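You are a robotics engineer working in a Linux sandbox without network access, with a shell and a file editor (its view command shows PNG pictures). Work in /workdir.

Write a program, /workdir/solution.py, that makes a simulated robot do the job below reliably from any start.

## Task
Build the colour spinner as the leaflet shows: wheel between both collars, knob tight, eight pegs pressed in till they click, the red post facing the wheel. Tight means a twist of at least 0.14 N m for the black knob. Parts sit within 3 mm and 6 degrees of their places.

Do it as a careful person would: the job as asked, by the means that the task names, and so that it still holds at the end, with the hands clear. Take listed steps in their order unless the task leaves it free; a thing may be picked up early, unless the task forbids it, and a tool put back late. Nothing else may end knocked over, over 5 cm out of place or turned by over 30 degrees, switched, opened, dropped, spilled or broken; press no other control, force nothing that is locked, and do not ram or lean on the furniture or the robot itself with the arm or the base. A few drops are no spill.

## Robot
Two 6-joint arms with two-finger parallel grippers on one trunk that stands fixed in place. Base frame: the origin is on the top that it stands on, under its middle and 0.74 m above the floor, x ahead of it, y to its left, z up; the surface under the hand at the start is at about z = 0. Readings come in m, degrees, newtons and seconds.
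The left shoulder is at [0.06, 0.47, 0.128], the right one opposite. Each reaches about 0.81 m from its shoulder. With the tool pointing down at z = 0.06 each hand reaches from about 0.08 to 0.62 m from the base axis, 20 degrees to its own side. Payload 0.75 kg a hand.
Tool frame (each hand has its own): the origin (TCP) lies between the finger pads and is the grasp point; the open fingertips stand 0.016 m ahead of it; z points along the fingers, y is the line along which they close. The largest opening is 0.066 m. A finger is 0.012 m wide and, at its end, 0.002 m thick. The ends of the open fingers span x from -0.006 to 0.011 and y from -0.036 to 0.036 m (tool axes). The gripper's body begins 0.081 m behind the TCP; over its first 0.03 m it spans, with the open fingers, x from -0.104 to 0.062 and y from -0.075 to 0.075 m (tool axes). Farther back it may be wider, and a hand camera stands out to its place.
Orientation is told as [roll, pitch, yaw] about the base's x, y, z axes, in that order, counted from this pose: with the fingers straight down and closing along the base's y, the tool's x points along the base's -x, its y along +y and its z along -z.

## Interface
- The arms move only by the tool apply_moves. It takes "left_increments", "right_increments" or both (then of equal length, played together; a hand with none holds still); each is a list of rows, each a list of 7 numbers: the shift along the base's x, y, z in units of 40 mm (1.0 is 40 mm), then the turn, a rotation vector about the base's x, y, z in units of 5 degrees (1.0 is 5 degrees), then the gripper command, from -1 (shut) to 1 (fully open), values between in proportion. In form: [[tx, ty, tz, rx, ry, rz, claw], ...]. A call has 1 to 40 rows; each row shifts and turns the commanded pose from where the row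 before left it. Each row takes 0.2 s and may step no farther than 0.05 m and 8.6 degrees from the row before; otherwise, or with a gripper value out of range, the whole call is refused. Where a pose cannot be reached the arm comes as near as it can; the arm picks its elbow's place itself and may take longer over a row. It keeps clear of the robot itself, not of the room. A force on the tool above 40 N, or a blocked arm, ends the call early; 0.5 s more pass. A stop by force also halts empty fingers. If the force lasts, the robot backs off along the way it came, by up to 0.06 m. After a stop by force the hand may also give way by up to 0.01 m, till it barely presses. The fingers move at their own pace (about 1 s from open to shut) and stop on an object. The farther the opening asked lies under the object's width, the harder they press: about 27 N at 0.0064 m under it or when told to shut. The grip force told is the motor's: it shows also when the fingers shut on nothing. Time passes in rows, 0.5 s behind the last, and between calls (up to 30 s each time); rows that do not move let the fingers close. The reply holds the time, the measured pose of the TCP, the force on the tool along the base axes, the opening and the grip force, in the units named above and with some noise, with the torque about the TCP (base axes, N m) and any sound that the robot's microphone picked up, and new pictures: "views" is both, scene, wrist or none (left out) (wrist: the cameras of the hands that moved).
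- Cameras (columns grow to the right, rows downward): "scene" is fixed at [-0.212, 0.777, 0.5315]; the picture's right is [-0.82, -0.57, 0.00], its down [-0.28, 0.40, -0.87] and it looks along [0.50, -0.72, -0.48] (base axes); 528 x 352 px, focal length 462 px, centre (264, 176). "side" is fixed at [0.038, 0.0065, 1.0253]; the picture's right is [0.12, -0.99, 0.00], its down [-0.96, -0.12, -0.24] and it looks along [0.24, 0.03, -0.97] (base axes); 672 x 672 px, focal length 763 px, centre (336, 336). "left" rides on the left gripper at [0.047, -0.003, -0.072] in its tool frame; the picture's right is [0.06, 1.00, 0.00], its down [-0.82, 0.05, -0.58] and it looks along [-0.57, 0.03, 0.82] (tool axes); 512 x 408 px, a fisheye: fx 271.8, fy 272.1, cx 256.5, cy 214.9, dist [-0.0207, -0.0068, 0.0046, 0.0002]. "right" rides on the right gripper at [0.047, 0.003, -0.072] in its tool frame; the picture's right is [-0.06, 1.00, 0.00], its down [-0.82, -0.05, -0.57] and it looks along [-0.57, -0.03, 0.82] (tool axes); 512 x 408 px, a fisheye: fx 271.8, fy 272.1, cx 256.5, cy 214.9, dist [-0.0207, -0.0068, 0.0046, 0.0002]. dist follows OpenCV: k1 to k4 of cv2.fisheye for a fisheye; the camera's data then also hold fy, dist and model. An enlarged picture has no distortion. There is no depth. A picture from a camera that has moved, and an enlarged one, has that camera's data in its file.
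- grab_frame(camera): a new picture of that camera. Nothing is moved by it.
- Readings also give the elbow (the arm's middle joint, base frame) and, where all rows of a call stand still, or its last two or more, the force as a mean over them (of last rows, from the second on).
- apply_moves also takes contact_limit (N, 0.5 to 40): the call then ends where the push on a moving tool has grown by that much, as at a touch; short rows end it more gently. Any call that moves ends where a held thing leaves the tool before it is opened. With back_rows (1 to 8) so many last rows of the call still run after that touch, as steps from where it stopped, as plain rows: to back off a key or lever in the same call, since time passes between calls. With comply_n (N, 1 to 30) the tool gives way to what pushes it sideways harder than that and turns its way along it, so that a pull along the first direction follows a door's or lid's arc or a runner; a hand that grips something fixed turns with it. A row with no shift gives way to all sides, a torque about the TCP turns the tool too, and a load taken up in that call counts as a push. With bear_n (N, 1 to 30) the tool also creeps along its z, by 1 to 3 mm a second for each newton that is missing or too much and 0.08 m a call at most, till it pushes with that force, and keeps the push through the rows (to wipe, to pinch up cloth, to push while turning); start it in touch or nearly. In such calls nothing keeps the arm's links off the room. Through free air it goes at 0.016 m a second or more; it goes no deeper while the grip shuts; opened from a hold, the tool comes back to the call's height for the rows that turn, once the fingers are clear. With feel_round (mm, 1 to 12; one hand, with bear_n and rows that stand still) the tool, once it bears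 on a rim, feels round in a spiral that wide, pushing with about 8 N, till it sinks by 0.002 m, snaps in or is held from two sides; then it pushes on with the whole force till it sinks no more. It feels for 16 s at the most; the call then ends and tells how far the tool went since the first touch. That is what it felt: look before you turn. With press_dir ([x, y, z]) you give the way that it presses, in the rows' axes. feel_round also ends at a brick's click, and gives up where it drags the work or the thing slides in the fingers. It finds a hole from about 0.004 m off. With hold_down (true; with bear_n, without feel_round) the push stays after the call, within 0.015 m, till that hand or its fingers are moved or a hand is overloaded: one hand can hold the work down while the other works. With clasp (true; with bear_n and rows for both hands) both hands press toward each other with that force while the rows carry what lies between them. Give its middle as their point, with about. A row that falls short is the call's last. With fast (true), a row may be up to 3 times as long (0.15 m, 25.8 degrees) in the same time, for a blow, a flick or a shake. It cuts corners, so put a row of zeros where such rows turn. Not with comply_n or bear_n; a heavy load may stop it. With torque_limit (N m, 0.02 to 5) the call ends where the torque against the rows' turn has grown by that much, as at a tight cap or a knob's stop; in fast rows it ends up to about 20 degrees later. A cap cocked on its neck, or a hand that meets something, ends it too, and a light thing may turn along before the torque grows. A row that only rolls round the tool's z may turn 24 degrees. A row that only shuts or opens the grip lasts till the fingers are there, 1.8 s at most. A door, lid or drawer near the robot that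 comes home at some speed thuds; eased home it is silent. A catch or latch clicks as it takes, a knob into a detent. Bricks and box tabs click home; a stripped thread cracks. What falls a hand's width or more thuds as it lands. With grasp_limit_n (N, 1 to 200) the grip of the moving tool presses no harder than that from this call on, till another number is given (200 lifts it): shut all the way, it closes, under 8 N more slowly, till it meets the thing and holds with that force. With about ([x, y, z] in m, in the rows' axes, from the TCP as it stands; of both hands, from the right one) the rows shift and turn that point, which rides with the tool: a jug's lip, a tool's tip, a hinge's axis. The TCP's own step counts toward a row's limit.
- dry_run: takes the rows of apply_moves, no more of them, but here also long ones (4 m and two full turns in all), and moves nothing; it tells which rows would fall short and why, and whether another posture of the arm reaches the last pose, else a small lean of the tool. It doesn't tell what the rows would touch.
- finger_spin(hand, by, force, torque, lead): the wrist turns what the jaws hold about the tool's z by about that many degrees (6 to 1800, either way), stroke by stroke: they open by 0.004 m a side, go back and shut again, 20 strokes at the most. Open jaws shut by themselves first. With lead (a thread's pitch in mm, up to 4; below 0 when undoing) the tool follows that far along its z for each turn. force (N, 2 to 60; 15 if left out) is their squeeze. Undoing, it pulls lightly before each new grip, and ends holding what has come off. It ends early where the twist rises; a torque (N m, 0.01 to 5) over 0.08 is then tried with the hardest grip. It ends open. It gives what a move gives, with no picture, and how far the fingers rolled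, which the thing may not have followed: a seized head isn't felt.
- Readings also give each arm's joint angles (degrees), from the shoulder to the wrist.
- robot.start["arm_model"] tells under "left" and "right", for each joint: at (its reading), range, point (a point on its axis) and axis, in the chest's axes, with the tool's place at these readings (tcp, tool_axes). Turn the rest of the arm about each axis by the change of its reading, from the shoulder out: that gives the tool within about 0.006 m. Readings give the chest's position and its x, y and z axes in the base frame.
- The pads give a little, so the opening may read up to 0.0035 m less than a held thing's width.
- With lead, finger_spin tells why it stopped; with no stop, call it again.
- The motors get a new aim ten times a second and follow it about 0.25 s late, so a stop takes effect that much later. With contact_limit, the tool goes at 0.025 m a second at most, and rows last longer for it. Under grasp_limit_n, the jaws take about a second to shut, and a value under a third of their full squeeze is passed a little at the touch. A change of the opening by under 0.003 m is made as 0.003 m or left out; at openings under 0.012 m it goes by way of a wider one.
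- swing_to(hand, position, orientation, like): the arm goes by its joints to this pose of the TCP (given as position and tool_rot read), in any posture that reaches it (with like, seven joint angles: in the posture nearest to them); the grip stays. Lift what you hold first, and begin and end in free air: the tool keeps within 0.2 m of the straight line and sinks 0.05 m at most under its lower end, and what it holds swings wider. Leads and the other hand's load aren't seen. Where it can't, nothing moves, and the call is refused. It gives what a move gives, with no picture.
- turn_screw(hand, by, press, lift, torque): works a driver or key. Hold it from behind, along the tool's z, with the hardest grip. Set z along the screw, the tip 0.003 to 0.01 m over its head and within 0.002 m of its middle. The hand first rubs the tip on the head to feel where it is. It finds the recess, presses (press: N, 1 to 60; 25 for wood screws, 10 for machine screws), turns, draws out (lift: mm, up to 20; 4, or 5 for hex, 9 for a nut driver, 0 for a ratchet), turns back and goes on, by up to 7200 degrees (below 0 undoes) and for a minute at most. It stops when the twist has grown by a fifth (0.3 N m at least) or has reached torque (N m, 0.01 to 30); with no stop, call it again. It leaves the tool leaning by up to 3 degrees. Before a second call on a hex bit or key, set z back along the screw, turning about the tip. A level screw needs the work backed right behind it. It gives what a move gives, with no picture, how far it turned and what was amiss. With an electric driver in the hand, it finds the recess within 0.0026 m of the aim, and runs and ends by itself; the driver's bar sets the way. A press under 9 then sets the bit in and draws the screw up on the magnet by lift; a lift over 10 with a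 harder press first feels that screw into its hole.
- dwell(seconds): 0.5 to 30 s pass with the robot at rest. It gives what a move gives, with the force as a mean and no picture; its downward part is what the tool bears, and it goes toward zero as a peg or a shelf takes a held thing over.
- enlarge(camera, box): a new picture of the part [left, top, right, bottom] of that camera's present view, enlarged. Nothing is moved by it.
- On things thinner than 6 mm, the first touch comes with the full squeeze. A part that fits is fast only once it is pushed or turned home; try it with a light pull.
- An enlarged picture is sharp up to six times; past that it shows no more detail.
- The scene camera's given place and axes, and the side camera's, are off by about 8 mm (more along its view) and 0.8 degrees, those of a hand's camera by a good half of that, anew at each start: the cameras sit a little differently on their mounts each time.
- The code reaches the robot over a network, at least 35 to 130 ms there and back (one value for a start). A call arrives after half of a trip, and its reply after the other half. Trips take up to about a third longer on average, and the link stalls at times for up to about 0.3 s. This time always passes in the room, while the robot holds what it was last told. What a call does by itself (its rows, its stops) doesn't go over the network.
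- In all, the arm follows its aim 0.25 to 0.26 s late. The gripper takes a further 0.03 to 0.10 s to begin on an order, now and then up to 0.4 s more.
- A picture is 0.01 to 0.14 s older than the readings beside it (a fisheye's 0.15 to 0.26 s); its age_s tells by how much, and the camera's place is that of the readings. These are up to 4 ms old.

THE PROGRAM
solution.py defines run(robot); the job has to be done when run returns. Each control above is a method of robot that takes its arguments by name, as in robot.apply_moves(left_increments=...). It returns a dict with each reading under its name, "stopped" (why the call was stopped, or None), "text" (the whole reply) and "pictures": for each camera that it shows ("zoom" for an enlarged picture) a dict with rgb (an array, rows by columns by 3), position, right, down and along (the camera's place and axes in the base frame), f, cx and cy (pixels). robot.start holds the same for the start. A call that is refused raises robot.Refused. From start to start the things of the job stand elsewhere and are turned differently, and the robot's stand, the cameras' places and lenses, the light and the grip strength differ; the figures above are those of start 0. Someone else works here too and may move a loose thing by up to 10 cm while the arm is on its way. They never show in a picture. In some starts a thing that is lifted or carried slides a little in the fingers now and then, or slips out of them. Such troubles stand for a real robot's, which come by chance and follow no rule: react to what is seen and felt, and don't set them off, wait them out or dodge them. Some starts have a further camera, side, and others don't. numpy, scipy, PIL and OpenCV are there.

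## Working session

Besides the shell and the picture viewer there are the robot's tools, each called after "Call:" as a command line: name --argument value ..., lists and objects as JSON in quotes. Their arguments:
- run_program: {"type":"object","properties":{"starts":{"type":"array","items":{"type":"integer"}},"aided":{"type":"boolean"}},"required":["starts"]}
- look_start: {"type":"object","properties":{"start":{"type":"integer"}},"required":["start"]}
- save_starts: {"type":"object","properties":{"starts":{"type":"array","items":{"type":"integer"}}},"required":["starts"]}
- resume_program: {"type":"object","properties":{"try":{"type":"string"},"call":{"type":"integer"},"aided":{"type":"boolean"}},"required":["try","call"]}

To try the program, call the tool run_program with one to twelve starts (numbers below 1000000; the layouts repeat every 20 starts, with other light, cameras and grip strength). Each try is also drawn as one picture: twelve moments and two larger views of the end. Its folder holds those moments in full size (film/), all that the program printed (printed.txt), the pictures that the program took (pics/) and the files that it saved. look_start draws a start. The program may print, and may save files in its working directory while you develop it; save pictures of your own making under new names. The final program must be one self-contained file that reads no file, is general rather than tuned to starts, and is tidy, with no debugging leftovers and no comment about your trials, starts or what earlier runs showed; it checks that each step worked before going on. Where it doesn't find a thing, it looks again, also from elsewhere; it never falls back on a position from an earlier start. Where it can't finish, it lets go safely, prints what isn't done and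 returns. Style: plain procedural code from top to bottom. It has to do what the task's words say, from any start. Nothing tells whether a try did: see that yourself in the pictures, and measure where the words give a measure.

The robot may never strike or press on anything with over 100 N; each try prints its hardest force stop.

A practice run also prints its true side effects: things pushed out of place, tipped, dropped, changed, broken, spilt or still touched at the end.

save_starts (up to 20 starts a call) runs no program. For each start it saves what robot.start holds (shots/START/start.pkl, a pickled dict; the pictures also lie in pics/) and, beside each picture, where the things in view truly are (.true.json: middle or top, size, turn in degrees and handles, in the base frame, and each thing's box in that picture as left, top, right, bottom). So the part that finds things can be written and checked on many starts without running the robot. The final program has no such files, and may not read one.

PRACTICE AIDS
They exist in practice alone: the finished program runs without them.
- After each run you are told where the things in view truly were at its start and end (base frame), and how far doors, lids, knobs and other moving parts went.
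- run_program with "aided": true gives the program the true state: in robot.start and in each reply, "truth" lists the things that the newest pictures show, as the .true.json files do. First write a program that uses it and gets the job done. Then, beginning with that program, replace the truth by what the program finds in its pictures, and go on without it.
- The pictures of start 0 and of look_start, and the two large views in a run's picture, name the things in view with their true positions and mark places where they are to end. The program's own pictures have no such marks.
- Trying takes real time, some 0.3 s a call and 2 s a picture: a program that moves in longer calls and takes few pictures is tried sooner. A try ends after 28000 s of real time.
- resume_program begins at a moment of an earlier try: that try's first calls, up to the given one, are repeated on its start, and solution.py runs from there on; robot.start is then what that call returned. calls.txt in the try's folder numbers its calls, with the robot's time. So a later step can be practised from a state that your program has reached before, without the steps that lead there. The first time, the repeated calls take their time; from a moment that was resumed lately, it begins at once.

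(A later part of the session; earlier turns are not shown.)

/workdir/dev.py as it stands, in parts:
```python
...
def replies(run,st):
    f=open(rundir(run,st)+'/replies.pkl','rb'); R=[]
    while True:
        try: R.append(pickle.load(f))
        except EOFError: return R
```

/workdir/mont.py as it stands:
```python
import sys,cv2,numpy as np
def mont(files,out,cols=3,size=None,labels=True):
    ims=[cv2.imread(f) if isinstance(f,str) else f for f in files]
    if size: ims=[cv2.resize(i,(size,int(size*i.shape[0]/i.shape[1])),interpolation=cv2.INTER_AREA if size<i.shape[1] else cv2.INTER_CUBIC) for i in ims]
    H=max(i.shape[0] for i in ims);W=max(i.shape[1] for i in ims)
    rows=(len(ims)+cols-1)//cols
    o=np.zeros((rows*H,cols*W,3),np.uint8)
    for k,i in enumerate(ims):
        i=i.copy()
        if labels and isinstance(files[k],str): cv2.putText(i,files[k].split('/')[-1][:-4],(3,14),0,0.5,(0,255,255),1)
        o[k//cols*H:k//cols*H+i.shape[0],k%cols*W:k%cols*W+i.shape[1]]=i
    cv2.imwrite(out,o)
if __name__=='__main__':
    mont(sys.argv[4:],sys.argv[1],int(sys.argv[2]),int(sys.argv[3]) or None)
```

```bash
cd /workdir && sed -n 330,624p src/g_hands.py | cut -c1-160
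```

```text
    last = things[name][:3, 3].copy()
    points = carry(things[name], np.vstack([BIG[name]['extent'], circle(place[:3, 3] + 0.03 * UP, 0.025, 8)[0]]))
    for aside in ((0, 0, 0), (0, -0.1, 0), (0, 0.1, 0), (0.08, 0, 0), (-0.08, 0, 0)):
        shot = view(points + aside, favourite)
        found = follow(shot, name)
        if not found and job['mounted'] and name != 'board':
            found = discover(shot, 'wheel', things['wheel'][2, 3], last, 0.14)
            tie('wheel')
            found = found and (name == 'wheel' or discover(unhidden(shot, name), name, 0, things[name][:3, 3], 0.04))
        elif not found:
            found = discover(shot, name, last[2], last, 0.14)
        if found:
            if name == 'wheel':
                count_sectors(unhidden(shot, name))
            return shot if norm(things[name][:3, 3] - last) < 0.03 else locate(name, favourite, place)
    raise Trouble(f'the {name} is not to be found')


def in_place(kind, frame):
    """Whether a part at this pose is one of those that are already fitted."""
    if norm(frame[:2, 3] - carry(things['base'], SPINDLE)[:2]) < 0.012:
        return True
    return kind == 'peg' and any(norm((frame[:3, 3] - carry(things['wheel'], hole(k)))[:2]) < 0.01 for k in job['pegs'])


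def note_parts(shot, sought, centre, thorough):
    """Brings the loose parts up to date with a picture. Returns those of the kind sought, the handiest first."""
    shot.setdefault('marks', [])  #DEV
    shot, seen = unhidden(shot, 'wheel'), {}
    for kind, known in job['loose'].items():
        found = spot(shot, kind, centre * [1, 1, 0] + 0.025 * UP, thorough=thorough and kind == sought)
        seen[kind] = [frame for frame in found if not in_place(kind, frame)]
        job['loose'][kind] = seen[kind] + [frame for frame in known if not visible(shot, middle(kind, frame))]
    for k, place in enumerate(carry(things['board'], PEG_PLACES)):
        if any(norm(frame[:3, 3] - place) < 0.005 for frame in job['loose']['peg']):
            job['bare'].discard(k)
        elif visible(shot, place):
            job['bare'].add(k)
    return sorted(seen[sought], key=lambda frame: norm(frame[:3, 3] - SHOULDER['right']))


def searches(kind):
    """Looks, view after view, for loose parts of a kind: where one was left, on the board, then all round.

    Yields the parts of each view, and whether they have to be looked at more closely.
    """
    if kind == 'wheel':
        yield [things['wheel']], False
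        return
    left_at, upset = job['left_at'], job['upset']
    job.update(left_at=None, upset=False)
    places = [(name, things[name][:3, 3]) for name in ('board', 'base')] + [(None, point) for point in TABLE]
    if left_at is not None:
        places.sort(key=lambda place: (place[0] is None, norm(place[1] - left_at)))
        places.insert(0, (support(left_at), left_at))
    for name, point in places:
        if name:
            shot = locate(name, place=flat(*POST_PLACE + 0.04 * UP) if (name, kind) == ('board', 'post') else np.eye(4))
        else:
            shot = view(rectangle(point * [1, 1, 0], 0.18, 0.22, 6)[0])
        if not upset:
            yield note_parts(shot, kind, point, False), False
        for part in sorted(note_parts(shot, kind, point, True), key=upright):
            yield [part], True


# ---------------------------------------------------------------- taking and putting

def holding():
    return any(arm['held'] for arm in arms.values())


def held_pose(side):
    return true_pose(side) @ arms[side]['held']['pose']


def grips(side, width):
    """Whether the fingers are as far apart as a part is wide."""
    return abs(arms[side]['opening'] + 0.0015 - width) < 0.004


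def see_held(shot, side):
    """Measures how the part sits in the fingers, where it may have slid."""
    held = arms[side]['held']
    kind, axes = held['kind'], flat(0, 0, PARTS[held['kind']]['grip'], held['way']['spin'])
    require(grips(side, held['way']['width']), f'the {kind} is not in the fingers')
    if held['way']['lean'] is None:
        return
    outline, seen = part_outline(kind), inv(camera(shot)) @ held_pose(side)
    doubt = covariance([0.002, 0.002, 0.002, 2 * DEG, 2 * DEG, 3 * DEG] if kind == 'wheel' else
                       [0.002, 0.0007, 0.002, 1 * DEG, 3 * DEG, 5 * DEG if kind == 'knob' else 0.01], axes)
    fits = [fit_outline(shot, outline, seen, doubt, reaches) for reaches in ((3, 2, 2), (12, 8, 5, 3, 2))]
    shift, _, share, hits = max(fits, key=lambda fit: fit[3])
    if share < 0.7:
        slides = [axes @ pose((0, 0, drop), (0, swing * DEG, 0)) @ inv(axes)
                  for drop in (0, -0.004) for swing in (-12, 0, 12)]
        slides += [flat(x, y, 0, turn * DEG) for x in (-0.012, 0, 0.012) for y in (-0.012, 0, 0.012)
                   for turn in (-6, 0, 6) if kind == 'wheel']
        slid = max((fit_outline(shot, outline, seen @ slide, doubt, (12, 8, 5, 3, 2)) + (slide,) for slide in slides),
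                   key=lambda fit: fit[3])
        if slid[2] > 0.75 and slid[3] > 1.2 * hits:
            shift, share = untwist(slid[4] @ twist(slid[0])), slid[2]
    held.update(sure=share > 0.33, clearest=max(held['clearest'], share))
    if share > max(0.42, (0.6 if kind == 'post' else 0.78) * held['clearest']):
        held['pose'] = held['pose'] @ twist(shift)
    LOG('   held', kind, '%.2f' % share, shift[:3] * 1000, shift[3:] / DEG, 'in tool', held['pose'][:3, 3] * 1000, 'world', held_pose(side)[:3, 3] * 1000, held_
    require(held['sure'], f'the {kind} is not seen in the fingers')


def refit(shot, kind, part, doubt):
    """A part's pose in a new picture."""
    if kind == 'wheel':
        require(follow(shot, 'wheel'), 'the wheel is not where it was')
        return things['wheel']
    name = support(middle(kind, part))
    if name:
        place = inv(things[name]) @ part
        follow(shot, name)
        part = things[name] @ place
    part, share = max((fit_part(shot, kind, part @ flat(0, 0, 0, turn * DEG), each) for each in (doubt, 0.001)
                       for turn in ((0, 12, -12) if kind == 'knob' else (0,))), key=lambda fit: fit[1])
    LOG('   refit', kind, part[:3, 3] * 1000, part[:3, 2], '%.2f' % share)  #DEV
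    require(share + 0.3 * coloured(shot, kind, part) > 0.55, f'the {kind} is not where it was')
    return part


def drawn_off(part, tool, height):
    """A tool's pose, shifted along the axis of a standing part, or straight up from a lying one."""
    return pose(height * (part[:3, 2] if upright(part) else UP)) @ tool


def approach(kind, way):
    """Brings the open hand over a part. Returns its picture, and how high it is above the grasp."""
    side, goal = way['side'], way['part'] @ way['hold']
    over = surface(kind, way['part'])[:, 2].max() + 0.012 - carry(goal, FINGERTIPS)[2]
    park(other(side))
    goal = drawn_off(way['part'], goal, over)
    return look(side, *route(side, raised(goal, 0.02)), (goal, SLOW), opening=way['opening']), over


def find_way(kind, target, favourite):
    """Finds a loose part of this kind and a way to bring it to the target."""
    for parts, doubtful in searches(kind):
        for _ in range(3):
            way = choose_way(kind, parts, target, favourite)
            if way['merit'] < -0.1:
                break
            if not doubtful:
                return way
            centre, axis = middle(kind, way['part']), way['part'][:3, 2]
            shot = unhidden(approach(kind, way)[0], 'wheel')
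            parts = [frame for frame in spot(shot, kind, centre, 0.07 if kind == 'post' else 0.03, True)
                     if norm(middle(kind, frame) - centre) < 0.02][:1]
            if not parts:
                part, share = fit_part(shot, kind, way['part'], 0.004)
                parts = [part] if share > (0.55 if kind == 'collar' else 0.75) else []  # brass may glare
            job['loose'][kind] = parts + [frame for frame in job['loose'][kind] if frame is not way['part']]
            if parts and norm(middle(kind, parts[0]) - centre) < 0.005 and (
                    abs(parts[0][:3, 2] @ axis) if kind == 'collar' else parts[0][:3, 2] @ axis) > 0.97:
                return way
    raise Trouble(f'no loose {kind} is to be found within reach')


def take_hold(kind, way):
    """Comes down on a part, looking as it goes, and shuts the fingers on it."""
    side, arm = way['side'], arms[way['side']]
    LOG('PICK', kind, side, 'lean %s spin %.0f yaw %.0f merit %.2f' % (way['lean'] and round(way['lean'] / DEG), way['spin'] / DEG, facing(way['part'] @ way['ho
    job['left_at'] = way['part'][:3, 3]
    shot, over = approach(kind, way)
    part = refit(shot, kind, way['part'], 0.005)
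    for _ in range(3):
        goal = part @ way['hold']
        part = refit(look(side, (drawn_off(part, goal, over), 0.008), (goal, SLOW)), kind, part, 0.002)
        LOG('   pick miss', (inv(part @ way['hold']) @ true_pose(side))[:3, 3] * 1000)  #DEV
        if norm((part @ way['hold'] - true_pose(side))[:3, 3]) < 0.002:
            break
    move(side, opening=0, rest=5)
    way.setdefault('width', max(arm['opening'] + 0.0015, 0.012))
    require(grips(side, way['width']), f'the fingers missed the {kind}')
    in_hand = inv(true_pose(side)) @ part
    in_hand[1, 3] -= carry(in_hand, carry(way['hold'], FINGERTIPS))[1]
    arm['held'] = dict(kind=kind, way=way, pose=in_hand, origin=true_pose(side), sure=True, clearest=0)


def pick(kind, way):
    """Takes a part, lifts it a little and looks how it sits."""
    side, taken = way['side'], way['part'][:3, 3]
    take_hold(kind, way)
    for frames in job['loose'].values():
        frames[:] = [frame for frame in frames if norm(frame[:3, 3] - taken) > 0.008]
    job['bare'] |= {k for k, place in enumerate(carry(things['board'], PEG_PLACES)) if norm(place - taken) < 0.005}
    see_held(look(side, (drawn_off(way['part'], true_pose(side), 0.03), SLOW)), side)


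def hover(side, anchor, place, height, tolerance, watcher=None):
    """Holds the part over its place on the anchor. Returns the tool's pose that puts it there."""
    held = arms[side]['held']

    def goal():
        return things[anchor] @ place @ flat(0, 0, 0, held['turn']) @ inv(held['pose'])

    def check(*legs):
        if watcher:
            move(side, *legs)
        shot = look(watcher) if watcher else look(side, *legs)
        see_held(shot, side)
        require(follow(shot, anchor) or anchor == 'board', f'the {anchor} is not where it was')

    if not watcher:
        park(other(side))
    if len(route(side, goal())) > 1:
        check(*route(side, raised(goal(), max(height + 0.02, lift_needed(side, goal())))))
    for count in range(5):
        check(*settle(raised(goal(), height)))
        miss = carry(flat(0, 0, 0, -facing(goal())), (held_pose(side) - things[anchor] @ place)[:3, 3])
        LOG('   hover miss', (miss - height * UP) * 1000)  #DEV
        if norm(miss[:2] * [0.5, 1]) < tolerance * (1 + count / 4):
            break
    return goal()


def feel_round(side):
    """Lets the tool feel round in a small spiral until the part sinks."""
    reply = job['robot'].apply_moves(**{side + '_increments': [[0, 0, 0, 0, 0, 0, -1]] * 5},
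                                     bear_n=5, press_dir=[0, 0, -1], feel_round=3)
    note(reply)
    lose_aim(side)
    LOG('  BEAR', reply['clock'], true_pose(side)[:3, 3] * 1000, 'part', held_pose(side)[:3, 3] * 1000, arms[side]['force'], SOUND(reply))  #DEV


def lower(side, goal, heights):
    """Lowers the tool by stages to a pose, feeling for the way wherever the part is held up."""
    for height in heights:
        if true_pose(side)[2, 3] - goal[2, 3] > height + 0.002:
            move(side, (raised(goal, height), SLOW), push=0, contact_limit=20)
        if true_pose(side)[2, 3] - goal[2, 3] > height + 0.004:
            feel_round(side)
            goal = raised(true_pose(side), goal[2, 3] - true_pose(side)[2, 3])
    return true_pose(side)[2, 3] - goal[2, 3]


def part_with(side):
    """Notes where the held part has left the hand."""
    if arms[side]['held']:
        job['left_at'] = held_pose(side)[:3, 3]
        if arms[side]['held']['kind'] == 'wheel':
            things['wheel'] = flat(*job['left_at'][:2], TRAY_FLOOR, heading(held_pose(side)[:, 0]))
            forget('wheel')
    arms[side]['held'] = None


def let_go(side, rise=0.05):
    """Opens the fingers and lifts the hand."""
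    held = arms[side]['held']
    part_with(side)
    move(side, opening=held['way']['opening'] if held else PARTS['knob']['width'] + SPREAD, rest=4)
    move(side, (raised(true_pose(side), rise), 0.008), push=0)
    regain_aim(side)


def put_down(side, anchor, place):
    """Sets the held part on a place from where it can be taken again."""
    if arms[side]['held']['kind'] in ('peg', 'post') and upright(place):
        lower(side, hover(side, anchor, place, 0.017, 0.0007), [0.004, 0])
    else:
        move(side, (hover(side, anchor, place, 0.012, 0.003), SLOW), push=0)
    let_go(side)


def put_back(side):
    """Sets the held part down where it was taken."""
    origin = arms[side]['held']['origin']
    park(other(side))
    move(side, *route(side, raised(origin, 0.04)), *settle(raised(origin, 0.016)))
    lower(side, origin, [0.003, 0])
    let_go(side)


def fetch(kind, anchor, place, favourite=None):
    """Gets a part into a hand that can fit it at a place on the anchor. Returns that hand."""
    for _ in range(4):
        if not holding():
            pick(kind, find_way(kind, things[anchor] @ place, favourite))
        side, held = next((side, arm['held']) for side, arm in arms.items() if arm['held'])
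        relay = held['way']['relay']
        target = things[relay[0]] @ relay[1] if relay else things[anchor] @ place
        score, held['turn'] = putting(kind, held['way'], held['pose'], target)
        LOG('   putting %.2f' % score)  #DEV
        if score < -0.8 or not held['sure']:
            put_back(side)
        elif relay:
            put_down(side, *relay)
        else:
            return side
    raise Trouble(f'the {kind} cannot be brought to its place')
```

```bash
cd /workdir && grep -nE "PICK|TROUBLE|SNAP|TURN|pick miss|refit|putting|CHECK|state" runs/040_start226/log.txt | cut -c1-170 | sed -n 30,130p
```

```text
365:PICK peg left lean 35 spin 270 yaw -90 merit 0.73  [0. 0. 1.]
370:   refit peg [ 236.9 -155.4   14.4] [0. 0. 1.] 0.96
374:   refit peg [ 236.8 -154.8   14.7] [0. 0. 1.] 0.96
375:   pick miss [ 0.5 -2.3  1.3]
379:   refit peg [ 236.7 -154.4   14.7] [0. 0. 1.] 0.96
380:   pick miss [-1.  -0.7  0.5]
385:   putting 0.73
583:TROUBLE the peg does not snap in
590:   putting -1.75
613:PICK peg left lean 40 spin 270 yaw -90 merit 0.17  [0. 0. 1.]
617:   refit peg [ 236.5 -200.1   14.2] [-0. -0.  1.] 1.00
621:   refit peg [ 236.3 -199.8   14. ] [-0. -0.  1.] 0.83
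622:   pick miss [ 0.9 -0.4  0.3]
627:   putting 0.46
664:TROUBLE the peg is not seen in the fingers
671:   putting 0.40
697:PICK peg left lean 45 spin 270 yaw -90 merit 0.11  [0. 0. 1.]
701:   refit peg [ 283.7 -199.7   14.1] [ 0. -0.  1.] 0.94
705:   refit peg [ 283.2 -199.7   13.8] [ 0. -0.  1.] 0.71
706:   pick miss [-1.9 -0.  -1. ]
710:   refit peg [ 283.3 -199.3   13.5] [ 0. -0.  1.] 0.71
711:   pick miss [ 0.6 -0.3  0. ]
716:   putting 0.45
784:SNAP [-0.8  0.4]
787:CHECK 6 call 315
793:TURN left 30.29281262615394 15
815:PICK peg left lean 35 spin 270 yaw -90 merit 0.73  [0. 0. 1.]
820:   refit peg [ 234.9 -155.7   14.4] [0. 0. 1.] 0.96
824:   refit peg [ 234.7 -155.2   14.2] [0. 0. 1.] 0.71
825:   pick miss [11.4  3.2 -6.8]
829:   refit peg [ 234.4 -153.8   14.3] [0. 0. 1.] 0.71
830:   pick miss [ 8.9  1.2 -4.8]
834:   refit peg [ 234.3 -154.9   14.6] [0. 0. 1.] 0.83
835:   pick miss [ 9.9 -1.3 -5.1]
837:TROUBLE the fingers missed the peg
866:PICK peg left lean 35 spin 270 yaw -90 merit 0.73  [0. 0. 1.]
870:   refit peg [ 234.1 -156.    14.4] [0. 0. 1.] 0.90
874:   refit peg [ 233.8 -155.8   14.7] [0. 0. 1.] 0.79
875:   pick miss [ 7.7 -0.6 -3.3]
879:   refit peg [ 233.9 -156.2   14.7] [0. 0. 1.] 0.79
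880:   pick miss [ 7.3 -3.  -3.1]
884:   refit peg [ 233.7 -155.2   14.7] [0. 0. 1.] 0.73
885:   pick miss [ 4.2 -2.1 -0.9]
890:   putting -0.25
937:TROUBLE the peg is not seen in the fingers
945:   putting -0.05
975:PICK peg left lean -45 spin 180 yaw -90 merit 0.26  [0. 1. 0.]
979:   refit peg [ 229.9 -185.5   21.6] [0. 1. 0.] 1.00
983:   refit peg [ 230.2 -185.8   21.9] [0. 1. 0.] 0.66
984:   pick miss [ 7.2 -1.6 -5.8]
988:   refit peg [ 229.8 -186.5   21.7] [0. 1. 0.] 0.71
989:   pick miss [ 5.7 -0.7 -4.3]
993:   refit peg [ 229.5 -186.3   21.6] [0. 1. 0.] 0.78
994:   pick miss [ 3.9 -1.8 -2.7]
999:   putting 0.90
1085:TROUBLE the peg is not seen in the fingers
1093:   putting 0.92
1114:PICK peg right lean 100 spin 0 yaw -265 merit 0.42 relay [-0.1  1.   0. ]
1118:   refit peg [ 234.8 -174.5   21. ] [-0.1  1.   0. ] 0.94
1122:   refit peg [ 234.9 -174.4   21. ] [-0.1  1.  -0. ] 0.80
1123:   pick miss [ 0.3 -1.5 -0.3]
1128:   putting 0.92
1148:PICK peg left lean 20 spin 270 yaw -90 merit 0.78  [0. 0. 1.]
1152:   refit peg [ 233.6 -112.4   14.6] [0. 0. 1.] 1.00
1156:   refit peg [ 233.5 -112.3   14.8] [0. 0. 1.] 1.00
1157:   pick miss [11.3  0.9 -1.2]
1161:   refit peg [ 233.  -111.3   15. ] [0. 0. 1.] 1.00
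1162:   pick miss [10.4 -0.4 -0.8]
1166:   refit peg [ 233.  -111.    14.9] [0. 0. 1.] 1.00
1167:   pick miss [ 8.6 -2.8  0. ]
1169:TROUBLE the fingers missed the peg
1178:TURN left 27.90837908701267 15
1210:PICK peg right lean -85 spin 180 yaw 86 merit 0.41 relay [-0.1 -1.   0. ]
1214:   refit peg [ 228.9 -124.6   21.7] [-0.1 -1.   0. ] 0.96
1218:   refit peg [ 228.8 -125.    22. ] [-0.1 -1.   0. ] 0.78
1219:   pick miss [ 0.6 -3.  -0.4]
1223:   refit peg [ 229.  -124.6   22.2] [-0.1 -1.   0. ] 0.93
1224:   pick miss [-0.2  2.7 -0.6]
1228:   refit peg [ 229.1 -124.8   22.2] [-0.1 -1.   0. ] 0.89
1229:   pick miss [-0.3  1.  -0.2]
1234:   putting 0.89
1255:PICK peg left lean 30 spin 285 yaw -75 merit 0.68  [0. 0. 1.]
1260:   refit peg [ 280.8 -114.2   14.4] [0. 0. 1.] 1.00
1264:   refit peg [ 280.5 -114.3   14.5] [0. 0. 1.] 1.00
1265:   pick miss [10.4  5.2 -3.7]
1269:   refit peg [ 280.4 -113.7   14.6] [0. 0. 1.] 0.85
1270:   pick miss [ 8.5  2.2 -2.6]
1274:   refit peg [ 280.4 -113.5   14.6] [0. 0. 1.] 0.94
1275:   pick miss [ 8.4 -0.6 -2.3]
1277:TROUBLE the fingers missed the peg
1301:PICK peg right lean -105 spin 180 yaw -245 merit 0.52 relay [ 0.4 -0.9  0. ]
1306:   refit peg [ 288.7 -125.3   21.5] [ 0.4 -0.9 -0. ] 0.88
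1310:   refit peg [ 288.5 -125.5   22.2] [ 0.4 -0.9 -0. ] 0.86
1311:   pick miss [-0.6 -0.7  0.6]
1316:   putting 0.20
1335:PICK peg left lean 35 spin 300 yaw -60 merit 0.59  [0. 0. 1.]
1340:   refit peg [ 282.6 -158.3   14.4] [0. 0. 1.] 1.00
1344:   refit peg [ 282.3 -158.2   14.5] [0. 0. 1.] 0.94
1345:   pick miss [11.1 11.2 -6.1]
1349:   refit peg [ 281.9 -157.2   14.7] [0. 0. 1.] 0.92
1350:   pick miss [10.6  6.8 -5.6]
```

```bash
cd /workdir && cat src/d_motion.py | cut -c1-150; cat lg.py | head -40; cat show.py | head -50
```

```text
# ---------------------------------------------------------------- what the program knows

FULL_OPENING = 0.066
STIFFNESS = np.array([43, 260, 330, 15, 70, 15])  # of the joints, in N m per radian
BLOCKS = {'left': np.arange(0, 12), 'right': np.arange(12, 24),
          'board': np.arange(24, 30), 'base': np.arange(30, 36), 'wheel': np.arange(36, 42)}
ARM_DOUBT = np.r_[np.array([1.5, 0.8, 0.8, 3, 2.2, 3]) * DEG, [0.0006] * 3, [0.3 * DEG] * 3]
FAST, SLOW = 0.03, 0.004  # lengths of a row

job = {}     # the robot, how far the job has got, and the covariance of all that is in doubt
arms = {}    # for each arm its readings, its commanded pose, its calibration and what it holds
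things = {}  # poses of the board, the base and the wheel


class Trouble(Exception):
    """Something did not go as planned."""


def require(condition, otherwise):
    if not condition:
        raise Trouble(otherwise)


def begin(robot):
    job.update(robot=robot, doubt=np.zeros((42, 42)), done=0, mounted=False, snapped=False,
               pegs=[],       # the wheel's holes that have their peg
               bare=set(),    # the board's holes that have none
               loose={kind: [] for kind in ('collar', 'knob', 'peg', 'post')},
               left_at=None,  # where a part was last let go or lost
               upset=False)   # whether it may have fallen
    things.clear()
    for side in SHOULDER:
        arms[side] = dict(command=tool_reading(robot.start, side), asked=FULL_OPENING, error=np.zeros(12),
                          bias=np.zeros(6), way=np.zeros(6), mount=None, held=None, aim_known=False)
        job['doubt'][np.ix_(BLOCKS[side], BLOCKS[side])] = arm_doubt(side)
    note(robot.start)


def arm_doubt(side):
    """The covariance of an arm's errors: degrees in the joints, yet only millimetres at the tool."""
    doubt, tool = np.diag(ARM_DOUBT**2), grasp_pose((0.33, 0.2 if side == 'left' else -0.2, 0.1), 0)
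    slopes = np.array([(true_pose(side, tool, step) - tool)[:3, 3] / 1e-5 for step in 1e-5 * np.eye(12)])
    return inv(inv(doubt) + slopes @ slopes.T / 0.003**2)


def note(reply):
    """Takes in a reply's readings and sounds."""
    heard = reply['text'].partition('heard:')[2].split('\n')[0]
    job['snapped'] = (job['snapped'] or 'snap' in heard or 'click' in heard) and 'pop' not in heard
    for side, arm in arms.items():
        arm.update(reading=tool_reading(reply, side), opening=reply[side + '_grip_width'],
                   angles=list(reply[side + '_joint angles']))
        arm.update(squeeze=reply[side + '_grip_force'], force=np.array(reply[side + '_contact_force']), moment=np.array(reply[side + '_moment']))  #DE
    return reply


def true_pose(side, reading=None, error=None):
    """Where the tool truly is: the joints' readings are off by constant angles."""
    reading = arms[side]['reading'] if reading is None else reading
    error = arms[side]['error'] if error is None else error
    return forward(side, joints(side, reading) + error[:6]) @ twist(error[6:])


def wanted_joints(side, tool):
    """The readings of the joints when the tool is truly at this pose."""
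    error = arms[side]['error']
    return joints(side, tool @ inv(twist(error[6:]))) - error[:6]


# ---------------------------------------------------------------- moving

def slack(q):
    """How far gravity pulls each joint off its aim, and how far friction holds it back."""
    elbow = ELBOW_OFFSET * np.cos(q[1]) + UPPER_ARM * np.sin(q[1])
    forearm = FOREARM * np.sin(q[1] + q[2])
    sag = np.array([0, 3.0 * elbow + 2.0 * forearm, 2.1 * forearm, 0, 0, 0])
    return sag * DEG, np.array([0.27, 0.42 + 1.4 * max(elbow, 0), 0.5, 0.17, 0.17, 0.3]) * DEG


def give(side, q, force):
    """How far the joints' aims have to lead for the fingertips to press down with this force."""
    heights = [carry(forward(side, q + step), (0.004, 0, 0.016))[2] for step in 1e-5 * np.eye(7, 6, -1)]
    return -force * (heights[1:] - heights[0]) / 1e-5 / STIFFNESS


def rows_to(side, goal):
    """Rows that take the commanded pose to a goal, in the whole steps that the robot counts in."""
    arm, rows = arms[side], []
    while not rows or count > 1:
        shift = goal[:3, 3] - arm['command'][:3, 3]
        turn = untwist(goal @ inv(arm['command']))[3:] / DEG
        count = int(max(norm(shift) / 0.048, norm(turn) / 8.3)) + 1
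        shift, turn = np.round(shift / count, 4), np.round(turn / count, 2)
        place = arm['command'][:3, 3] + shift
        arm['command'] = pose(turn=turn * DEG) @ arm['command']
        arm['command'][:3, 3] = place
        rows.append([*(shift / 0.04).tolist(), *(turn / 5).tolist(), float(2 * arm['asked'] / FULL_OPENING - 1)])
    return rows


def keep_lead(side):
    """Takes the joints' present lead for granted, so that joints that need not move stay still."""
    arm = arms[side]
    q = joints(side, arm['reading'])
    sag, friction = slack(q)
    arm['bias'] = joints(side, arm['command']) - q + sag - arm['way'] * friction


def lose_aim(side):
    """After a stop or a call that steers by itself, the commanded pose is only roughly known."""
    arms[side].update(command=arms[side]['reading'], aim_known=False)


def swing_up(side):
    """Lifts the hand a little, by a call that sets its commanded pose outright."""
    arm = arms[side]
    aim = raised(arm['reading'], 0.01)
    angles = Rotation.from_matrix((aim @ FINGERS_DOWN)[:3, :3]).as_euler('xyz', degrees=True).round(1)
    note(job['robot'].swing_to(hand=side, position=aim[:3, 3].tolist(), orientation=angles.tolist(),
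                               like=arm['angles']))
    arm.update(command=aim, aim_known=True)


def regain_aim(side):
    """Makes the commanded pose known again, in free air. An arm that has no room to swing is parked first."""
    try:
        if not arms[side]['aim_known']:
            swing_up(side)
    except job['robot'].Refused:
        LOG('REFUSED')  #DEV
        park(side)
        swing_up(side)


def move(side, *legs, opening=None, rest=0, push=None, **options):
    """Moves the tool through true poses, each given with the length of its steps.

    The aims lead the joints by their sag and friction. What is still missing at the end of a
    move through free air is remembered and made up for in the next ones. A move that may touch
    something is given `push`: how hard it is to press down, in newtons.
    """
    arm = arms[side]
    arm['asked'] = arm['asked'] if opening is None else opening
    q, rows, free = joints(side, arm['reading']), [], push is None
    first = q  #DEV
    for goal, step in legs:
        target = wanted_joints(side, goal)
        origin, start, end = q, forward(side, q)[:3, 3], forward(side, target)[:3, 3]
        count = int(max(norm(end - start), 0.25 * abs(target - q).max()) / step) + 1
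        for share in np.arange(1, count + 1) / count:
            between = forward(side, origin + share * (target - origin))
            between[:3, 3] = start + share * (end - start)
            before, q = q, joints(side, between)
            arm['way'] = np.where(abs(q - before) * count > 0.05 * DEG, np.sign(q - before), arm['way'])
            if push:
                arm['way'][1:3] = 1
            sag, friction = slack(q)
            aims = q - sag + arm['way'] * friction + arm['bias'] + give(side, q, push or 0)
            rows += rows_to(side, forward(side, aims))
    rows += rows_to(side, arm['command']) * rest
    while rows:
        part, rows = rows[:40], rows[40:]
        wanted = {key: value for key, value in options.items() if key != 'views' or not rows}
        reply = note(job['robot'].apply_moves(**{side + '_increments': part}, **wanted))
        if reply['stopped']:
            LOG('STOP', reply['stopped'], SOUND(reply))  #DEV
            lose_aim(side)
            require(not free, reply['stopped'].partition(';')[0])
            return reply
    if free and legs and arm['aim_known']:
        if norm((arm['reading'] - forward(side, q))[:3, 3]) > 0.025:
            LOG('SHORT', reply['text'])  #DEV
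            lose_aim(side)
            raise Trouble(f'the {side} arm fell short')
        if legs[-1][1] < FAST:
            arm['bias'] += 0.5 * np.clip(q - joints(side, arm['reading']), -DEG, DEG)
    LOG('  move', side[0], reply['clock'], true_pose(side)[:3, 3] * 1000, 'miss', (arm['reading'] - forward(side, q))[:3, 3] * 1000, (joints(side, arm
    return reply
import sys,re,glob
run,st,a,b=sys.argv[1:5]
L=open(glob.glob(f'runs/{int(run):03d}_start{st}')[0]+'/log.txt',errors='ignore').read().split('\n')
on=False
keys=sys.argv[5].split(',') if len(sys.argv)>5 else None
for l in L:
    m=re.match(r'SHOT (\d+)',l)
    if m:
        n=int(m.group(1)); on=int(a)<=n<int(b)
    if on and (keys is None or any(k in l for k in keys)):
        l=re.sub(r' dq \[.*?\]','',l); l=re.sub(r' lead \[.*?\]','',l); l=re.sub(r' M \[.*?\]','',l); l=re.sub(r' err .*','',l); l=re.sub(r' +',' ',l)
        print(l[:170])
# show.py run start n1,n2,... [cols size last box]
from dev import *
run,st=sys.argv[1:3]; ns=[int(v) for v in sys.argv[3].split(',')]; a=sys.argv[4:]+['']*4
cols=int(a[0] or 3); size=int(a[1] or 660); last=int(a[2] or 1); box=[int(v) for v in a[3].split(',')] if a[3] else [0,0,512,408]
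s=max(2,int(np.ceil(size/(box[2]-box[0])))); I=[]
for n in ns:
    sh=getshot(run,st,n)
    if last<0: sh['marks']=[]
    im=drawn(sh,s,max(last,0))[box[1]*s:box[3]*s,box[0]*s:box[2]*s].copy(); cv2.putText(im,str(n),(5,30),0,1,(0,255,255),2); I.append(im)
mont(I,'v/a.png',cols,size)
```

```bash
cd /workdir && sed -n 787,837p runs/040_start226/log.txt | cut -c1-260; sed -n 365,385p runs/040_start226/log.txt | cut -c1-260
```

```text
CHECK 6 call 315
  move l 822.8 [179.  185.4 187.1] miss [1.5 0.5 1.1] [ 0.2 -0.1 -0.1  0.2  0.1 -0.1] dq [ -29.8   -3.2  -23.3   39.5   -0.6 -201.8] F [ 0.7  0.2 -0.9] M [ 4. -1. -3.] lead [-0.3 -0.5 -0.4 -0.1 -0.  -0.2] w 0.0659 0.0 
SHOT 109 left
see wheel 1.00 269 [-0.4  0.6  0.2] [0.  0.1 0.2] at [183.7 185.5  35.6] -51.8 err [ 1.3  0.3 -0.2 -2.   0.8  0. ] [-0.6 -0.6  0.6  2.3 -1.7 -1.6]
sectors [ 1.  -0.2 -0.2 -0.1  0.1 -0.1 -0.2 -0.2]
   peg 4 -0.08 1.00
TURN left 30.29281262615394 15
  move l 827.1 [140.8 240.5  96.7] miss [-0.2  0.7 -0.7] [-0.2  0.1  0.   0.4  0.2 -0.1] dq [ -3.3 -16.5  34.   -0.  -32.3  67.7] F [0.1 0.1 1.7] M [ 3.  1. -1.] lead [ 0.1  0.2  0.5 -0.4 -0.1  0.5] w 0.0208 0.0 
SHOT 110 left
see wheel 0.98 96 [ 0.4 -1.2  0.3] [ 0.   0.1 -0. ] at [183.  184.6  35.8] -51.8 err [ 1.3  0.3 -0.2 -2.   0.8  0. ] [-0.6 -0.6  0.5  2.3 -1.7 -1.6]
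  move l 830.6 [125.  221.6  71.4] miss [ 7.7 14.4 -0.5] [ 2.5 -2.2  1.9 -0.5  0.7  0.5] dq [-6.8  8.4 -1.1 -0.4 -7.6  0.2] F [ 1.   2.9 -0.3] M [ 3. -1. -3.] lead [-2.5  2.5 -2.4 -0.  -0.7 -0.2] w 0.0208 0.3 
  move l 832.2 [127.1 223.9 109.7] miss [ 8.8 14.2  1.8] [ 2.7 -2.7  1.7 -0.3  0.9  0.1] dq [-2.2 -2.4 -5.9  0.5  7.9 -0.6] F [ 0.5 -0.8 -0.8] M [ 5.  3. -2.] lead [-2.7  2.1 -2.2  0.1 -0.6 -0.3] w 0.0208 0.0 
  move l 835.9 [183.8 199.2 187.4] miss [ 7.1 14.7  1.3] [ 2.2 -1.7  1.5  0.1  0.7  0.3] dq [  7.   15.4 -30.5   0.2  29.9 -67.7] F [-1.6  1.5 -1.8] M [-3.  0. -3.] lead [-1.7  2.  -2.  -0.2 -0.4 -0.5] w 0.0659 0.0 
SHOT 111 left
see wheel 0.97 272 [-0.8  1.3 -0. ] [0.  0.1 0.2] at [183.1 186.   35.7] -37.3 err [ 1.3  0.3 -0.2 -2.   0.8  0. ] [-0.6 -0.5  0.5  2.3 -1.7 -1.6]
sectors [ 1.  -0.2 -0.2 -0.2  0.1 -0.1 -0.1 -0.2]
   peg 4 -0.13 1.00
  move l 838.4 [369.9 395.4 196.2] miss [ 5.9 15.5  0.2] [ 2.8  0.6 -0.7  0.3  0.5  0.6] dq [48.9  3.2 -5.   0.1  1.4 50.9] F [-2.7  0.1 -1. ] M [ 0. -2.  0.] lead [-2.3 -0.3  0.2 -0.5 -0.1 -0.2] w 0.0659 0.0 
  move r 841.1 [ 286.7 -132.6  186.6] miss [-0.8  1.1  0.6] [ 0.2  0.1 -0.2  0.   0.2  0.1] dq [ 30.   13.4 -14.    0.3   1.   15. ] F [-1.8 -4.2 -1.5] M [5. 1. 6.] lead [ 0.1  0.5 -0.3  0.2  0.   0.2] w 0.0656 0.2 
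SHOT 112 right
see board 0.85 203 [ 0.1 -0.7 -0. ] [ 0.1  0.  -0.1] at [ 292.6 -132.2    0.3] -89.8 err [ 1.3  0.3 -0.2 -2.   0.8  0. ] [-0.6 -0.5  0.5  2.4 -1.7 -1.6]
   spot peg [ 234.4 -154.9   22.2] [0. 0. 1.] -0 1.00 col 1.00
   spot peg [ 282.8 -154.8   22.2] [0. 0. 1.] -0 0.88 col 1.00
   spot peg [282.4 -64.6  22.2] [0. 0. 1.] 0 0.88 col 1.00
   spot peg [ 234.5 -109.9   22.2] [0. 0. 1.] -0 0.83 col 1.00
   spot peg [234.2 -64.8  22.1] [0. 0. 1.] 0 0.83 col 0.92
   spot peg [ 282.5 -109.6   22.2] [0. 0. 1.] -0 0.77 col 1.00
   spot post [341.8 -45.3  52.3] [-0.  0.  1.] 1 0.85 col 1.00
PICK peg left lean 35 spin 270 yaw -90 merit 0.73  [0. 0. 1.]
  move r 843.8 [ 364.5 -322.9  197.7] miss [ 0.5 -2.9  1.7] [-0.4 -0.1 -0.2 -0.1  0.4 -0.8] dq [-29.8 -13.   14.5  -0.1  -1.6 -14.7] F [2.8 0.1 1. ] M [ 0.  1. -4.] lead [ 0.1 -0.4  0.7 -0.1 -0.2  0.6] w 0.0656 0.0 
  move l 850.5 [ 241.  -135.6   61.2] miss [ 6.9 14.8  1.5] [ 1.1 -2.7  4.6 -1.1 -1.5 -0. ] dq [-57.4  49.6 -40.5 -16.5 -41.8  43.9] F [ 0.8 -1.4  1.3] M [6. 4. 0.] lead [-1.1  3.3 -4.1  0.5  1.5  0.4] w 0.031 0.1 
SHOT 113 left
see board 0.84 92 [0.8 0.5 0. ] [-0.  -0.  -0.2] at [ 293.1 -133.     0.3] -89.9 err [ 1.3  0.3 -0.2 -2.   0.8  0. ] [-0.6 -0.5  0.5  2.4 -1.7 -1.6]
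   refit peg [ 234.9 -155.7   14.4] [0. 0. 1.] 0.96
  move l 853.8 [ 238.  -137.5   33.9] miss [ 3.3 13.7 -1.2] [ 0.6 -2.2  4.2 -0.1 -1.2 -0.6] dq [-1.1  4.7 -3.5 -0.2 -1.4  1.7] F [0.2 1.7 4.2] M [ 8. -1.  2.] lead [-1.1  3.4 -4.2  0.   1.7  1. ] w 0.031 0.0 
SHOT 114 left
see board 0.61 53 [-0.  -0.2  0.1] [ 0. -0.  0.] at [ 292.9 -133.     0.3] -89.9 err [ 1.3  0.3 -0.2 -2.   0.8  0. ] [-0.6 -0.5  0.5  2.4 -1.7 -1.6]
   refit peg [ 234.7 -155.2   14.2] [0. 0. 1.] 0.71
   pick miss [11.4  3.2 -6.8]
  move l 857.3 [ 235.6 -139.3   33.8] miss [ 1.1 11.5 -1.1] [ 0.4 -2.   3.8 -0.6 -1.3  0. ] dq [-0.6  2.1 -3.9  0.   1.1  0.7] F [0.4 0.9 5.4] M [ 6. -6.  8.] lead [-1.2  3.6 -4.3  0.6  2.3  0.7] w 0.031 0.0 
SHOT 115 left
see board 0.66 56 [-0.6 -0.3  0. ] [ 0.   0.  -0.1] at [ 292.6 -132.4    0.3] -90.0 err [ 1.3  0.3 -0.2 -2.   0.8  0. ] [-0.6 -0.5  0.5  2.4 -1.7 -1.6]
   refit peg [ 234.4 -153.8   14.3] [0. 0. 1.] 0.71
   pick miss [ 8.9  1.2 -4.8]
  move l 860.8 [ 233.1 -139.3   33.8] miss [-1.1 10.1 -1.3] [ 0.2 -1.6  3.  -0.3 -0.5  0.5] dq [-0.4  1.7 -3.3  0.4  1.1  0.2] F [1.2 0.7 6.7] M [ 8. -4.  4.] lead [-1.2  3.8 -4.   0.6  2.   0.2] w 0.031 0.3 
SHOT 116 left
see board 0.65 58 [ 0.2 -0.1  0.1] [-0.  -0.  -0.1] at [ 292.5 -132.6    0.3] -90.0 err [ 1.3  0.3 -0.2 -2.   0.8  0. ] [-0.6 -0.5  0.5  2.4 -1.7 -1.6]
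   refit peg [ 234.3 -154.9   14.6] [0. 0. 1.] 0.83
   pick miss [ 9.9 -1.3 -5.1]
  move l 862.9 [ 233.5 -139.7   33.7] miss [ 0.3 -0.4  0. ] [-0.1 -0.   0.2  0.2 -0.4 -0.3] dq [0. 0. 0. 0. 0. 0.] F [ 0.9 -0.2  6.6] M [ 4. -2. -4.] lead [-1.2  3.8 -4.2  0.4  2.4  0.5] w 0.0 24.8 
TROUBLE the fingers missed the peg
PICK peg left lean 35 spin 270 yaw -90 merit 0.73  [0. 0. 1.]
  move r 491.1 [ 363.9 -321.5  199. ] miss [-0.1 -1.6  3. ] [-0.3 -0.3 -0.2  0.1  0.4  0. ] dq [-28.6 -14.6  26.6  -0.4 -12.1 -28.3] F [2.1 1.8 0.7] M [ -1.   2. -11.] lead [-0.  -0.2  0.9 -0.1 -0.7 -0.2] w 0.0656 0.0 
  move l 497.6 [ 234.4 -148.6   58.9] miss [-0.8  1.6 -0.5] [-0.1 -0.3  0.7  0.1 -0.4  0. ] dq [-54.1  50.6 -41.1 -16.6 -41.9  45.2] F [ 0.3 -0.9  0.4] M [ 5. -1.  3.] lead [-0.3  1.  -0.1 -0.2  0.3  0.3] w 0.031 0.0 
SHOT 57 left
see board 0.91 106 [1.  2.8 1.5] [ 0.1 -0.1 -0.1] at [ 295.  -132.8    0.2] -90.0 err [ 1.4  0.3 -0.3 -1.9  0.8  0.2] [-0.7 -0.6  0.5  2.4 -1.7 -1.6]
   refit peg [ 236.9 -155.4   14.4] [0. 0. 1.] 0.96
  move l 500.5 [ 234.5 -150.6   34.1] miss [-2.4  0.3 -1. ] [-0.2 -0.   0.2  0.3  0.  -0.1] dq [ 0.3  2.3  0.3 -1.3 -2.5  1.8] F [-0.1 -0.2  1. ] M [5. 3. 2.] lead [ 0.4  0.9  0.1 -0.5  0.1  0.4] w 0.031 0.1 
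SHOT 58 left
see board 0.69 68 [-0.2 -0.1  0.2] [ 0. -0.  0.] at [ 294.9 -132.6    0.2] -90.0 err [ 1.4  0.3 -0.3 -1.9  0.8  0.2] [-0.7 -0.6  0.5  2.4 -1.7 -1.6]
   refit peg [ 236.8 -154.8   14.7] [0. 0. 1.] 0.96
   pick miss [ 0.5 -2.3  1.3]
  move l 504.2 [ 236.1 -151.    35.5] miss [-0.7 -0.7  0.2] [-0.   0.2 -0.4 -0.2  0.4  0. ] dq [ 0.2 -0.1  0.1 -0.3 -0.1  0.2] F [-1.1 -1.   1.8] M [ 5.  2. -1.] lead [ 0.3  0.7  0.5 -0.1 -0.3  0.3] w 0.031 0.1 
SHOT 59 left
see board 0.65 62 [ 0.  -0.1 -0. ] [ 0. -0. -0.] at [ 294.8 -132.6    0.2] -90.0 err [ 1.4  0.3 -0.3 -1.9  0.8  0.2] [-0.7 -0.6  0.5  2.4 -1.7 -1.6]
   refit peg [ 236.7 -154.4   14.7] [0. 0. 1.] 0.96
   pick miss [-1.  -0.7  0.5]
  move l 506.3 [ 236.6 -151.3   35.5] miss [ 0.5 -0.2  0. ] [ 0.1  0.   0.1 -0.4 -0.2  0.4] dq [0. 0. 0. 0. 0. 0.] F [-0.8 -0.4  4. ] M [10.  0.  1.] lead [ 0.2  0.7  0.5  0.3 -0.1 -0.1] w 0.0112 33.2 
  move l 509.1 [ 237.7 -150.3   62.6] miss [ 1.1  0.9 -2.9] [ 0.1  0.2  0.   0.4  0.1 -0. ] dq [ 0.  -2.1 -2.1  1.4  4.  -1.9] F [-0.1  0.  -2.9] M [-4. -1.  0.] lead [ 0.2 -0.9 -0.7 -0.3  0.2 -0.2] w 0.0112 33.1 
SHOT 60 left
   held peg 0.94 [-0.  -1.4 -1.1] [-0.7 -0.  -0. ] in tool [ 8.9  0.  20.6] world [ 237.6 -154.7   40.7] [-0.2  0.3]
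   putting 0.73
```

```bash
cd /workdir && sed -n 1,60p dev.py | cut -c1-150; ls runs/040_start226 | head -30 | tr '\n' ' '; grep -n "83[02]\." runs/040_start226/calls.txt | cut -c1-250 | head
```

```text
import sys,types,pickle,numpy as np,cv2,glob
from mont import mont
np.set_printoptions(precision=2,suppress=True,linewidth=220)
def source(): return ''.join(open(f).read() for f in sorted(glob.glob('/workdir/src/*.py')))
S=types.ModuleType('S'); S.DEBUG=None
open('/tmp/S.py','w').write(source())
exec(compile(source(),'/tmp/S.py','exec'),S.__dict__)
globals().update({k:v for k,v in S.__dict__.items() if not k.startswith('__')})
def dbg(shot,frame,points,visible,hits): shot.setdefault('marks',[]).append((S.project(shot,S.carry(frame,points)),visible,hits))
S.DEBUG=dbg; S.LOG=print; S.KEEP=lambda *a:0
def drawn(shot,s=2,last=None,gamma=.7):
    im=cv2.resize(np.clip(255*(shot['plain'][:,:,::-1]/200.)**gamma,0,255).astype(np.uint8),None,fx=s,fy=s,interpolation=cv2.INTER_CUBIC)
    for uv,vis,hit in shot.get('marks',[])[-last if last else 0:]:
        for u,v,h in zip(uv,vis,hit): cv2.circle(im,tuple(int(c) for c in np.clip(((u+.5)*s-.5)*16,-1e5,1e5)),16,(0,255,0) if h else (0,0,255) if v el
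    return im
def dataset(st,run='006'):
    out,pics,tr=pickle.load(open(f'/workdir/runs/{run}_start{st}/data.pkl','rb')); V=[]
    for h,d,png,r,cmd in pics:
        d=dict(d); d['rgb']=cv2.imdecode(png,1)[:,:,::-1].copy(); d['h']=h; d['r']=r; d['cmd']=cmd; V.append(S.prepared(d))
    return V,tr
def rundir(run,st): return glob.glob(f'/workdir/runs/{int(run):03d}_start{st}')[0]
def getshot(run,st,n):
    d=pickle.load(open(f'{rundir(run,st)}/shot{n:03d}.pkl','rb')); d['rgb']=cv2.imdecode(d['png'],1)[:,:,::-1].copy(); return S.prepared(d)
def replay(run,st,n):
    sh=getshot(run,st,n); side,P,a,t=sh['state']; S.job['doubt']=P; S.arms.clear(); S.arms.update(a); S.things.clear(); S.things.update(t); sh['marks'
    arm=a[side]
    if arm['mount'] is None: S.calibrate_fingers(side,sh)
    sh.update(side=side,reading=arm['reading'])
    for patch in S.finger_patches(arm['opening']): S.cover(sh,S.carry(inv(arm['mount']),patch))
    S.job.setdefault('bare',set()); S.job.setdefault('upset',False); S.job.setdefault('left_at',None); S.job.setdefault('done',1)
    for k in ('collar','knob','peg','post'): S.job.setdefault('loose',{}).setdefault(k,[])
    return sh
STS=[0,1,2,3,5,6,9,10,13,16]
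def replies(run,st):
    f=open(rundir(run,st)+'/replies.pkl','rb'); R=[]
    while True:
        try: R.append(pickle.load(f))
        except EOFError: return R
calls.txt film film.png log.txt pics printed.txt replies.pkl shot001.pkl shot002.pkl shot003.pkl shot004.pkl shot005.pkl shot006.pkl shot007.pkl shot008.pkl shot009.pkl shot010.pkl shot011.pkl shot012.pkl shot013.pkl shot014.pkl shot015.pkl shot016.pkl shot017.pkl shot018.pkl shot019.pkl shot020.pkl shot021.pkl shot022.pkl shot023.pkl 318:318 830.6 s apply_moves
319:319 832.2 s apply_moves
```

```bash
cd /workdir && cat devhead.py | cut -c1-170 | head -90
```

```text
import pickle, time  #DEV
np.set_printoptions(precision=1, suppress=True, linewidth=250)  #DEV
SHOTS = []  #DEV
def LOG(*a):  #DEV
    with open('log.txt', 'a') as f: print(*[np.round(x, 2) if isinstance(x, np.ndarray) and abs(x).max() < 2 else x for x in a], file=f)  #DEV
def SOUND(reply):  #DEV
    return ' | '.join(l for l in reply['text'].split('\n') if not l.startswith(('left', 'right', 'chest', 'clock', 'hardest', 'stops so')))[:300]  #DEV
def DEBUG(shot, frame, points, visible, hits):  #DEV
    shot.setdefault('marks', []).append((project(shot, carry(frame, points)), visible, hits))  #DEV
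def FLUSH():  #DEV
    if SHOTS and SHOTS[-1]:  #DEV
        shot = SHOTS[-1]; SHOTS[-1] = None  #DEV
        pickle.dump({k: v for k, v in shot.items() if k not in ('plain', 'tints', 'rgb', 'free')} | {'png': cv2.imencode('.png', shot['rgb'][:, :, ::-1])[1]}, open('shot%
def KEEP(side, shot):  #DEV
    import copy  #DEV
    FLUSH(); SHOTS.append(shot); LOG('SHOT', len(SHOTS), side)  #DEV
    shot['job'] = copy.deepcopy({k: v for k, v in job.items() if k != 'robot'})  #DEV
    shot['state'] = copy.deepcopy((side, job['doubt'], arms, things))  #DEV
class COUNTED:  #DEV
    def __init__(self, robot, n=0): self.robot, self.n, self.start, self.Refused = robot, n, robot.start, robot.Refused  #DEV
    def __getattr__(self, name):  #DEV
        self.n += 1  #DEV
        def call(**k):  #DEV
            r = getattr(self.robot, name)(**k)  #DEV
            with open('replies.pkl', 'ab') as f: pickle.dump((self.n, name, {a: b for a, b in k.items() if 'incre' not in a}, {s: (a['command'], a['aim_known'], a['way'])
            return r  #DEV
        return call  #DEV
def CHECK(name):  #DEV
    LOG('CHECK', name, 'call', job['robot'].n)  #DEV
    pickle.dump(({k: v for k, v in job.items() if k != 'robot'}, arms, things, job['robot'].n), open('state%03d.pkl' % job['robot'].n, 'wb'))  #DEV
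def RESTORE(robot):  #DEV
    import base64  #DEV
    j, a, t, n = pickle.loads(base64.b64decode(STATE)); job.update(j, robot=COUNTED(robot, n)); arms.update(a); things.update(t)  #DEV
def TRUTH(side, name):  #DEV
    if 'truth' in job['robot'].start:  #DEV
        for t in job['robot'].grab_frame(camera=side).get('truth', []):  #DEV
            if any(n in t['name'] for n in ([name] if isinstance(name, str) else name)) and (name != 'peg' or t['centre'][2] > 0.03): LOG('   TRUTH', t['name'], t['centre
```

```bash
cd /workdir && cat > t90.py <<'E'
from dev import *
R=replies(40,226)
for r in R:
    if r[0] in (317,318,319):
        print(r[0],r[1],r[2]); rep=[x for x in r if isinstance(x,dict) and 'text' in x]
        print(rep[0]['text'][:1500] if rep else [type(x) for x in r]); print('---')
E
python3 t90.py | cut -c1-400 | head -80
```

```text
317 apply_moves {'views': 'wrist'}
clock: 827.1
left_position: [0.1411, 0.2386, 0.0974]
left_tool_rot: [2.1, -15.3, -73.6]
left_contact_force: [0.1, 0.1, 1.7]
left_mean force: [0.38, -0.13, 1.64]
left_moment: [0.03, 0.01, -0.01]
left_grip_width: 0.0208
left_grip_force: 0.0
left_joint angles: [72.1, -25.6, 0.0, 142.2, -2.3, 48.2, 0.0]
left_elbow: [0.0369, 0.542, 0.424]
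right_position: [0.3639, -0.3287, 0.1989]
right_tool_rot: [-3.2, 0.3, -0.8]
right_contact_force: [0.9, 0.9, 0.3]
right_mean force: [-0.07, 0.18, 0.15]
right_moment: [0.01, -0.03, -0.01]
right_grip_width: 0.0656
right_grip_force: 0.1
right_joint angles: [26.5, -3.2, 0.0, 99.5, -2.7, 85.5, 27.5]
right_elbow: [0.098, -0.4511, 0.4309]
left joints allow a turn about the tool's z of: [170.0, -170.0]
chest position: [0.0001, -0.0, 0.1282]
chest axes: [[1.0, 0.0, 0.0], [0.0, 1.0, 0.0], [0.0, 0.0, 1.0]]
---
318 apply_moves {}
clock: 830.6
left_position: [0.1244, 0.2194, 0.0723]
left_tool_rot: [1.4, -15.2, -78.1]
left_contact_force: [1.0, 2.9, -0.3]
left_moment: [0.03, -0.01, -0.03]
left_grip_width: 0.0208
left_grip_force: 0.3
left_joint angles: [76.3, -19.5, 0.0, 143.0, -1.4, 41.3, -0.7]
left_elbow: [0.0501, 0.5131, 0.4308]
left hand out of reach, approached as far as the arm can: row 14 (row 14: the arm would meet the robot's body; short by 0.004 m and 0.0 degrees)
right_position: [0.3639, -0.3287, 0.1989]
right_tool_rot: [-3.2, 0.3, -0.8]
right_contact_force: [-0.1, 0.5, 0.4]
right_moment: [-0.02, -0.01, -0.01]
right_grip_width: 0.0656
right_grip_force: 0.0
right_joint angles: [26.5, -3.2, 0.0, 99.5, -2.7, 85.5, 27.5]
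right_elbow: [0.098, -0.4511, 0.4309]
left joints allow a turn about the tool's z of: [0.0, -170.0]
chest position: [0.0001, -0.0, 0.1282]
chest axes: [[1.0, 0.0, 0.0], [0.0, 1.0, 0.0], [0.0, 0.0, 1.0]]
---
319 apply_moves {}
clock: 832.2
left_position: [0.1273, 0.2219, 0.1105]
left_tool_rot: [1.6, -15.7, -77.1]
left_contact_force: [0.5, -0.8, -0.8]
left_moment: [0.05, 0.03, -0.02]
left_grip_width: 0.0208
left_grip_force: 0.0
left_joint angles: [75.8, -24.5, 0.0, 138.8, -1.6, 50.2, -0.3]
left_elbow: [0.0431, 0.5377, 0.426]
right_position: [0.3639, -0.3287, 0.1989]
right_tool_rot: [-3.2, 0.3, -0.8]
right_contact_force: [1.4, 0.8, -0.3]
right_moment: [-0.03, -0.02, 0.01]
right_grip_width: 0.0656
right_grip_force: 0.0
right_joint angles: [26.5, -3.2, 0.0, 99.5, -2.7, 85.5, 27.5]
right_elbow: [0.098, -0.4511, 0.4309]
left joints allow a turn about the tool's z of: [170.0, -170.0]
chest position: [0.0001, -0.0, 0.1282]
chest axes: [[1.0, 0.0, 0.0], [0.0, 1.0, 0.0], [0.0, 0.0, 1.0]]
---
```

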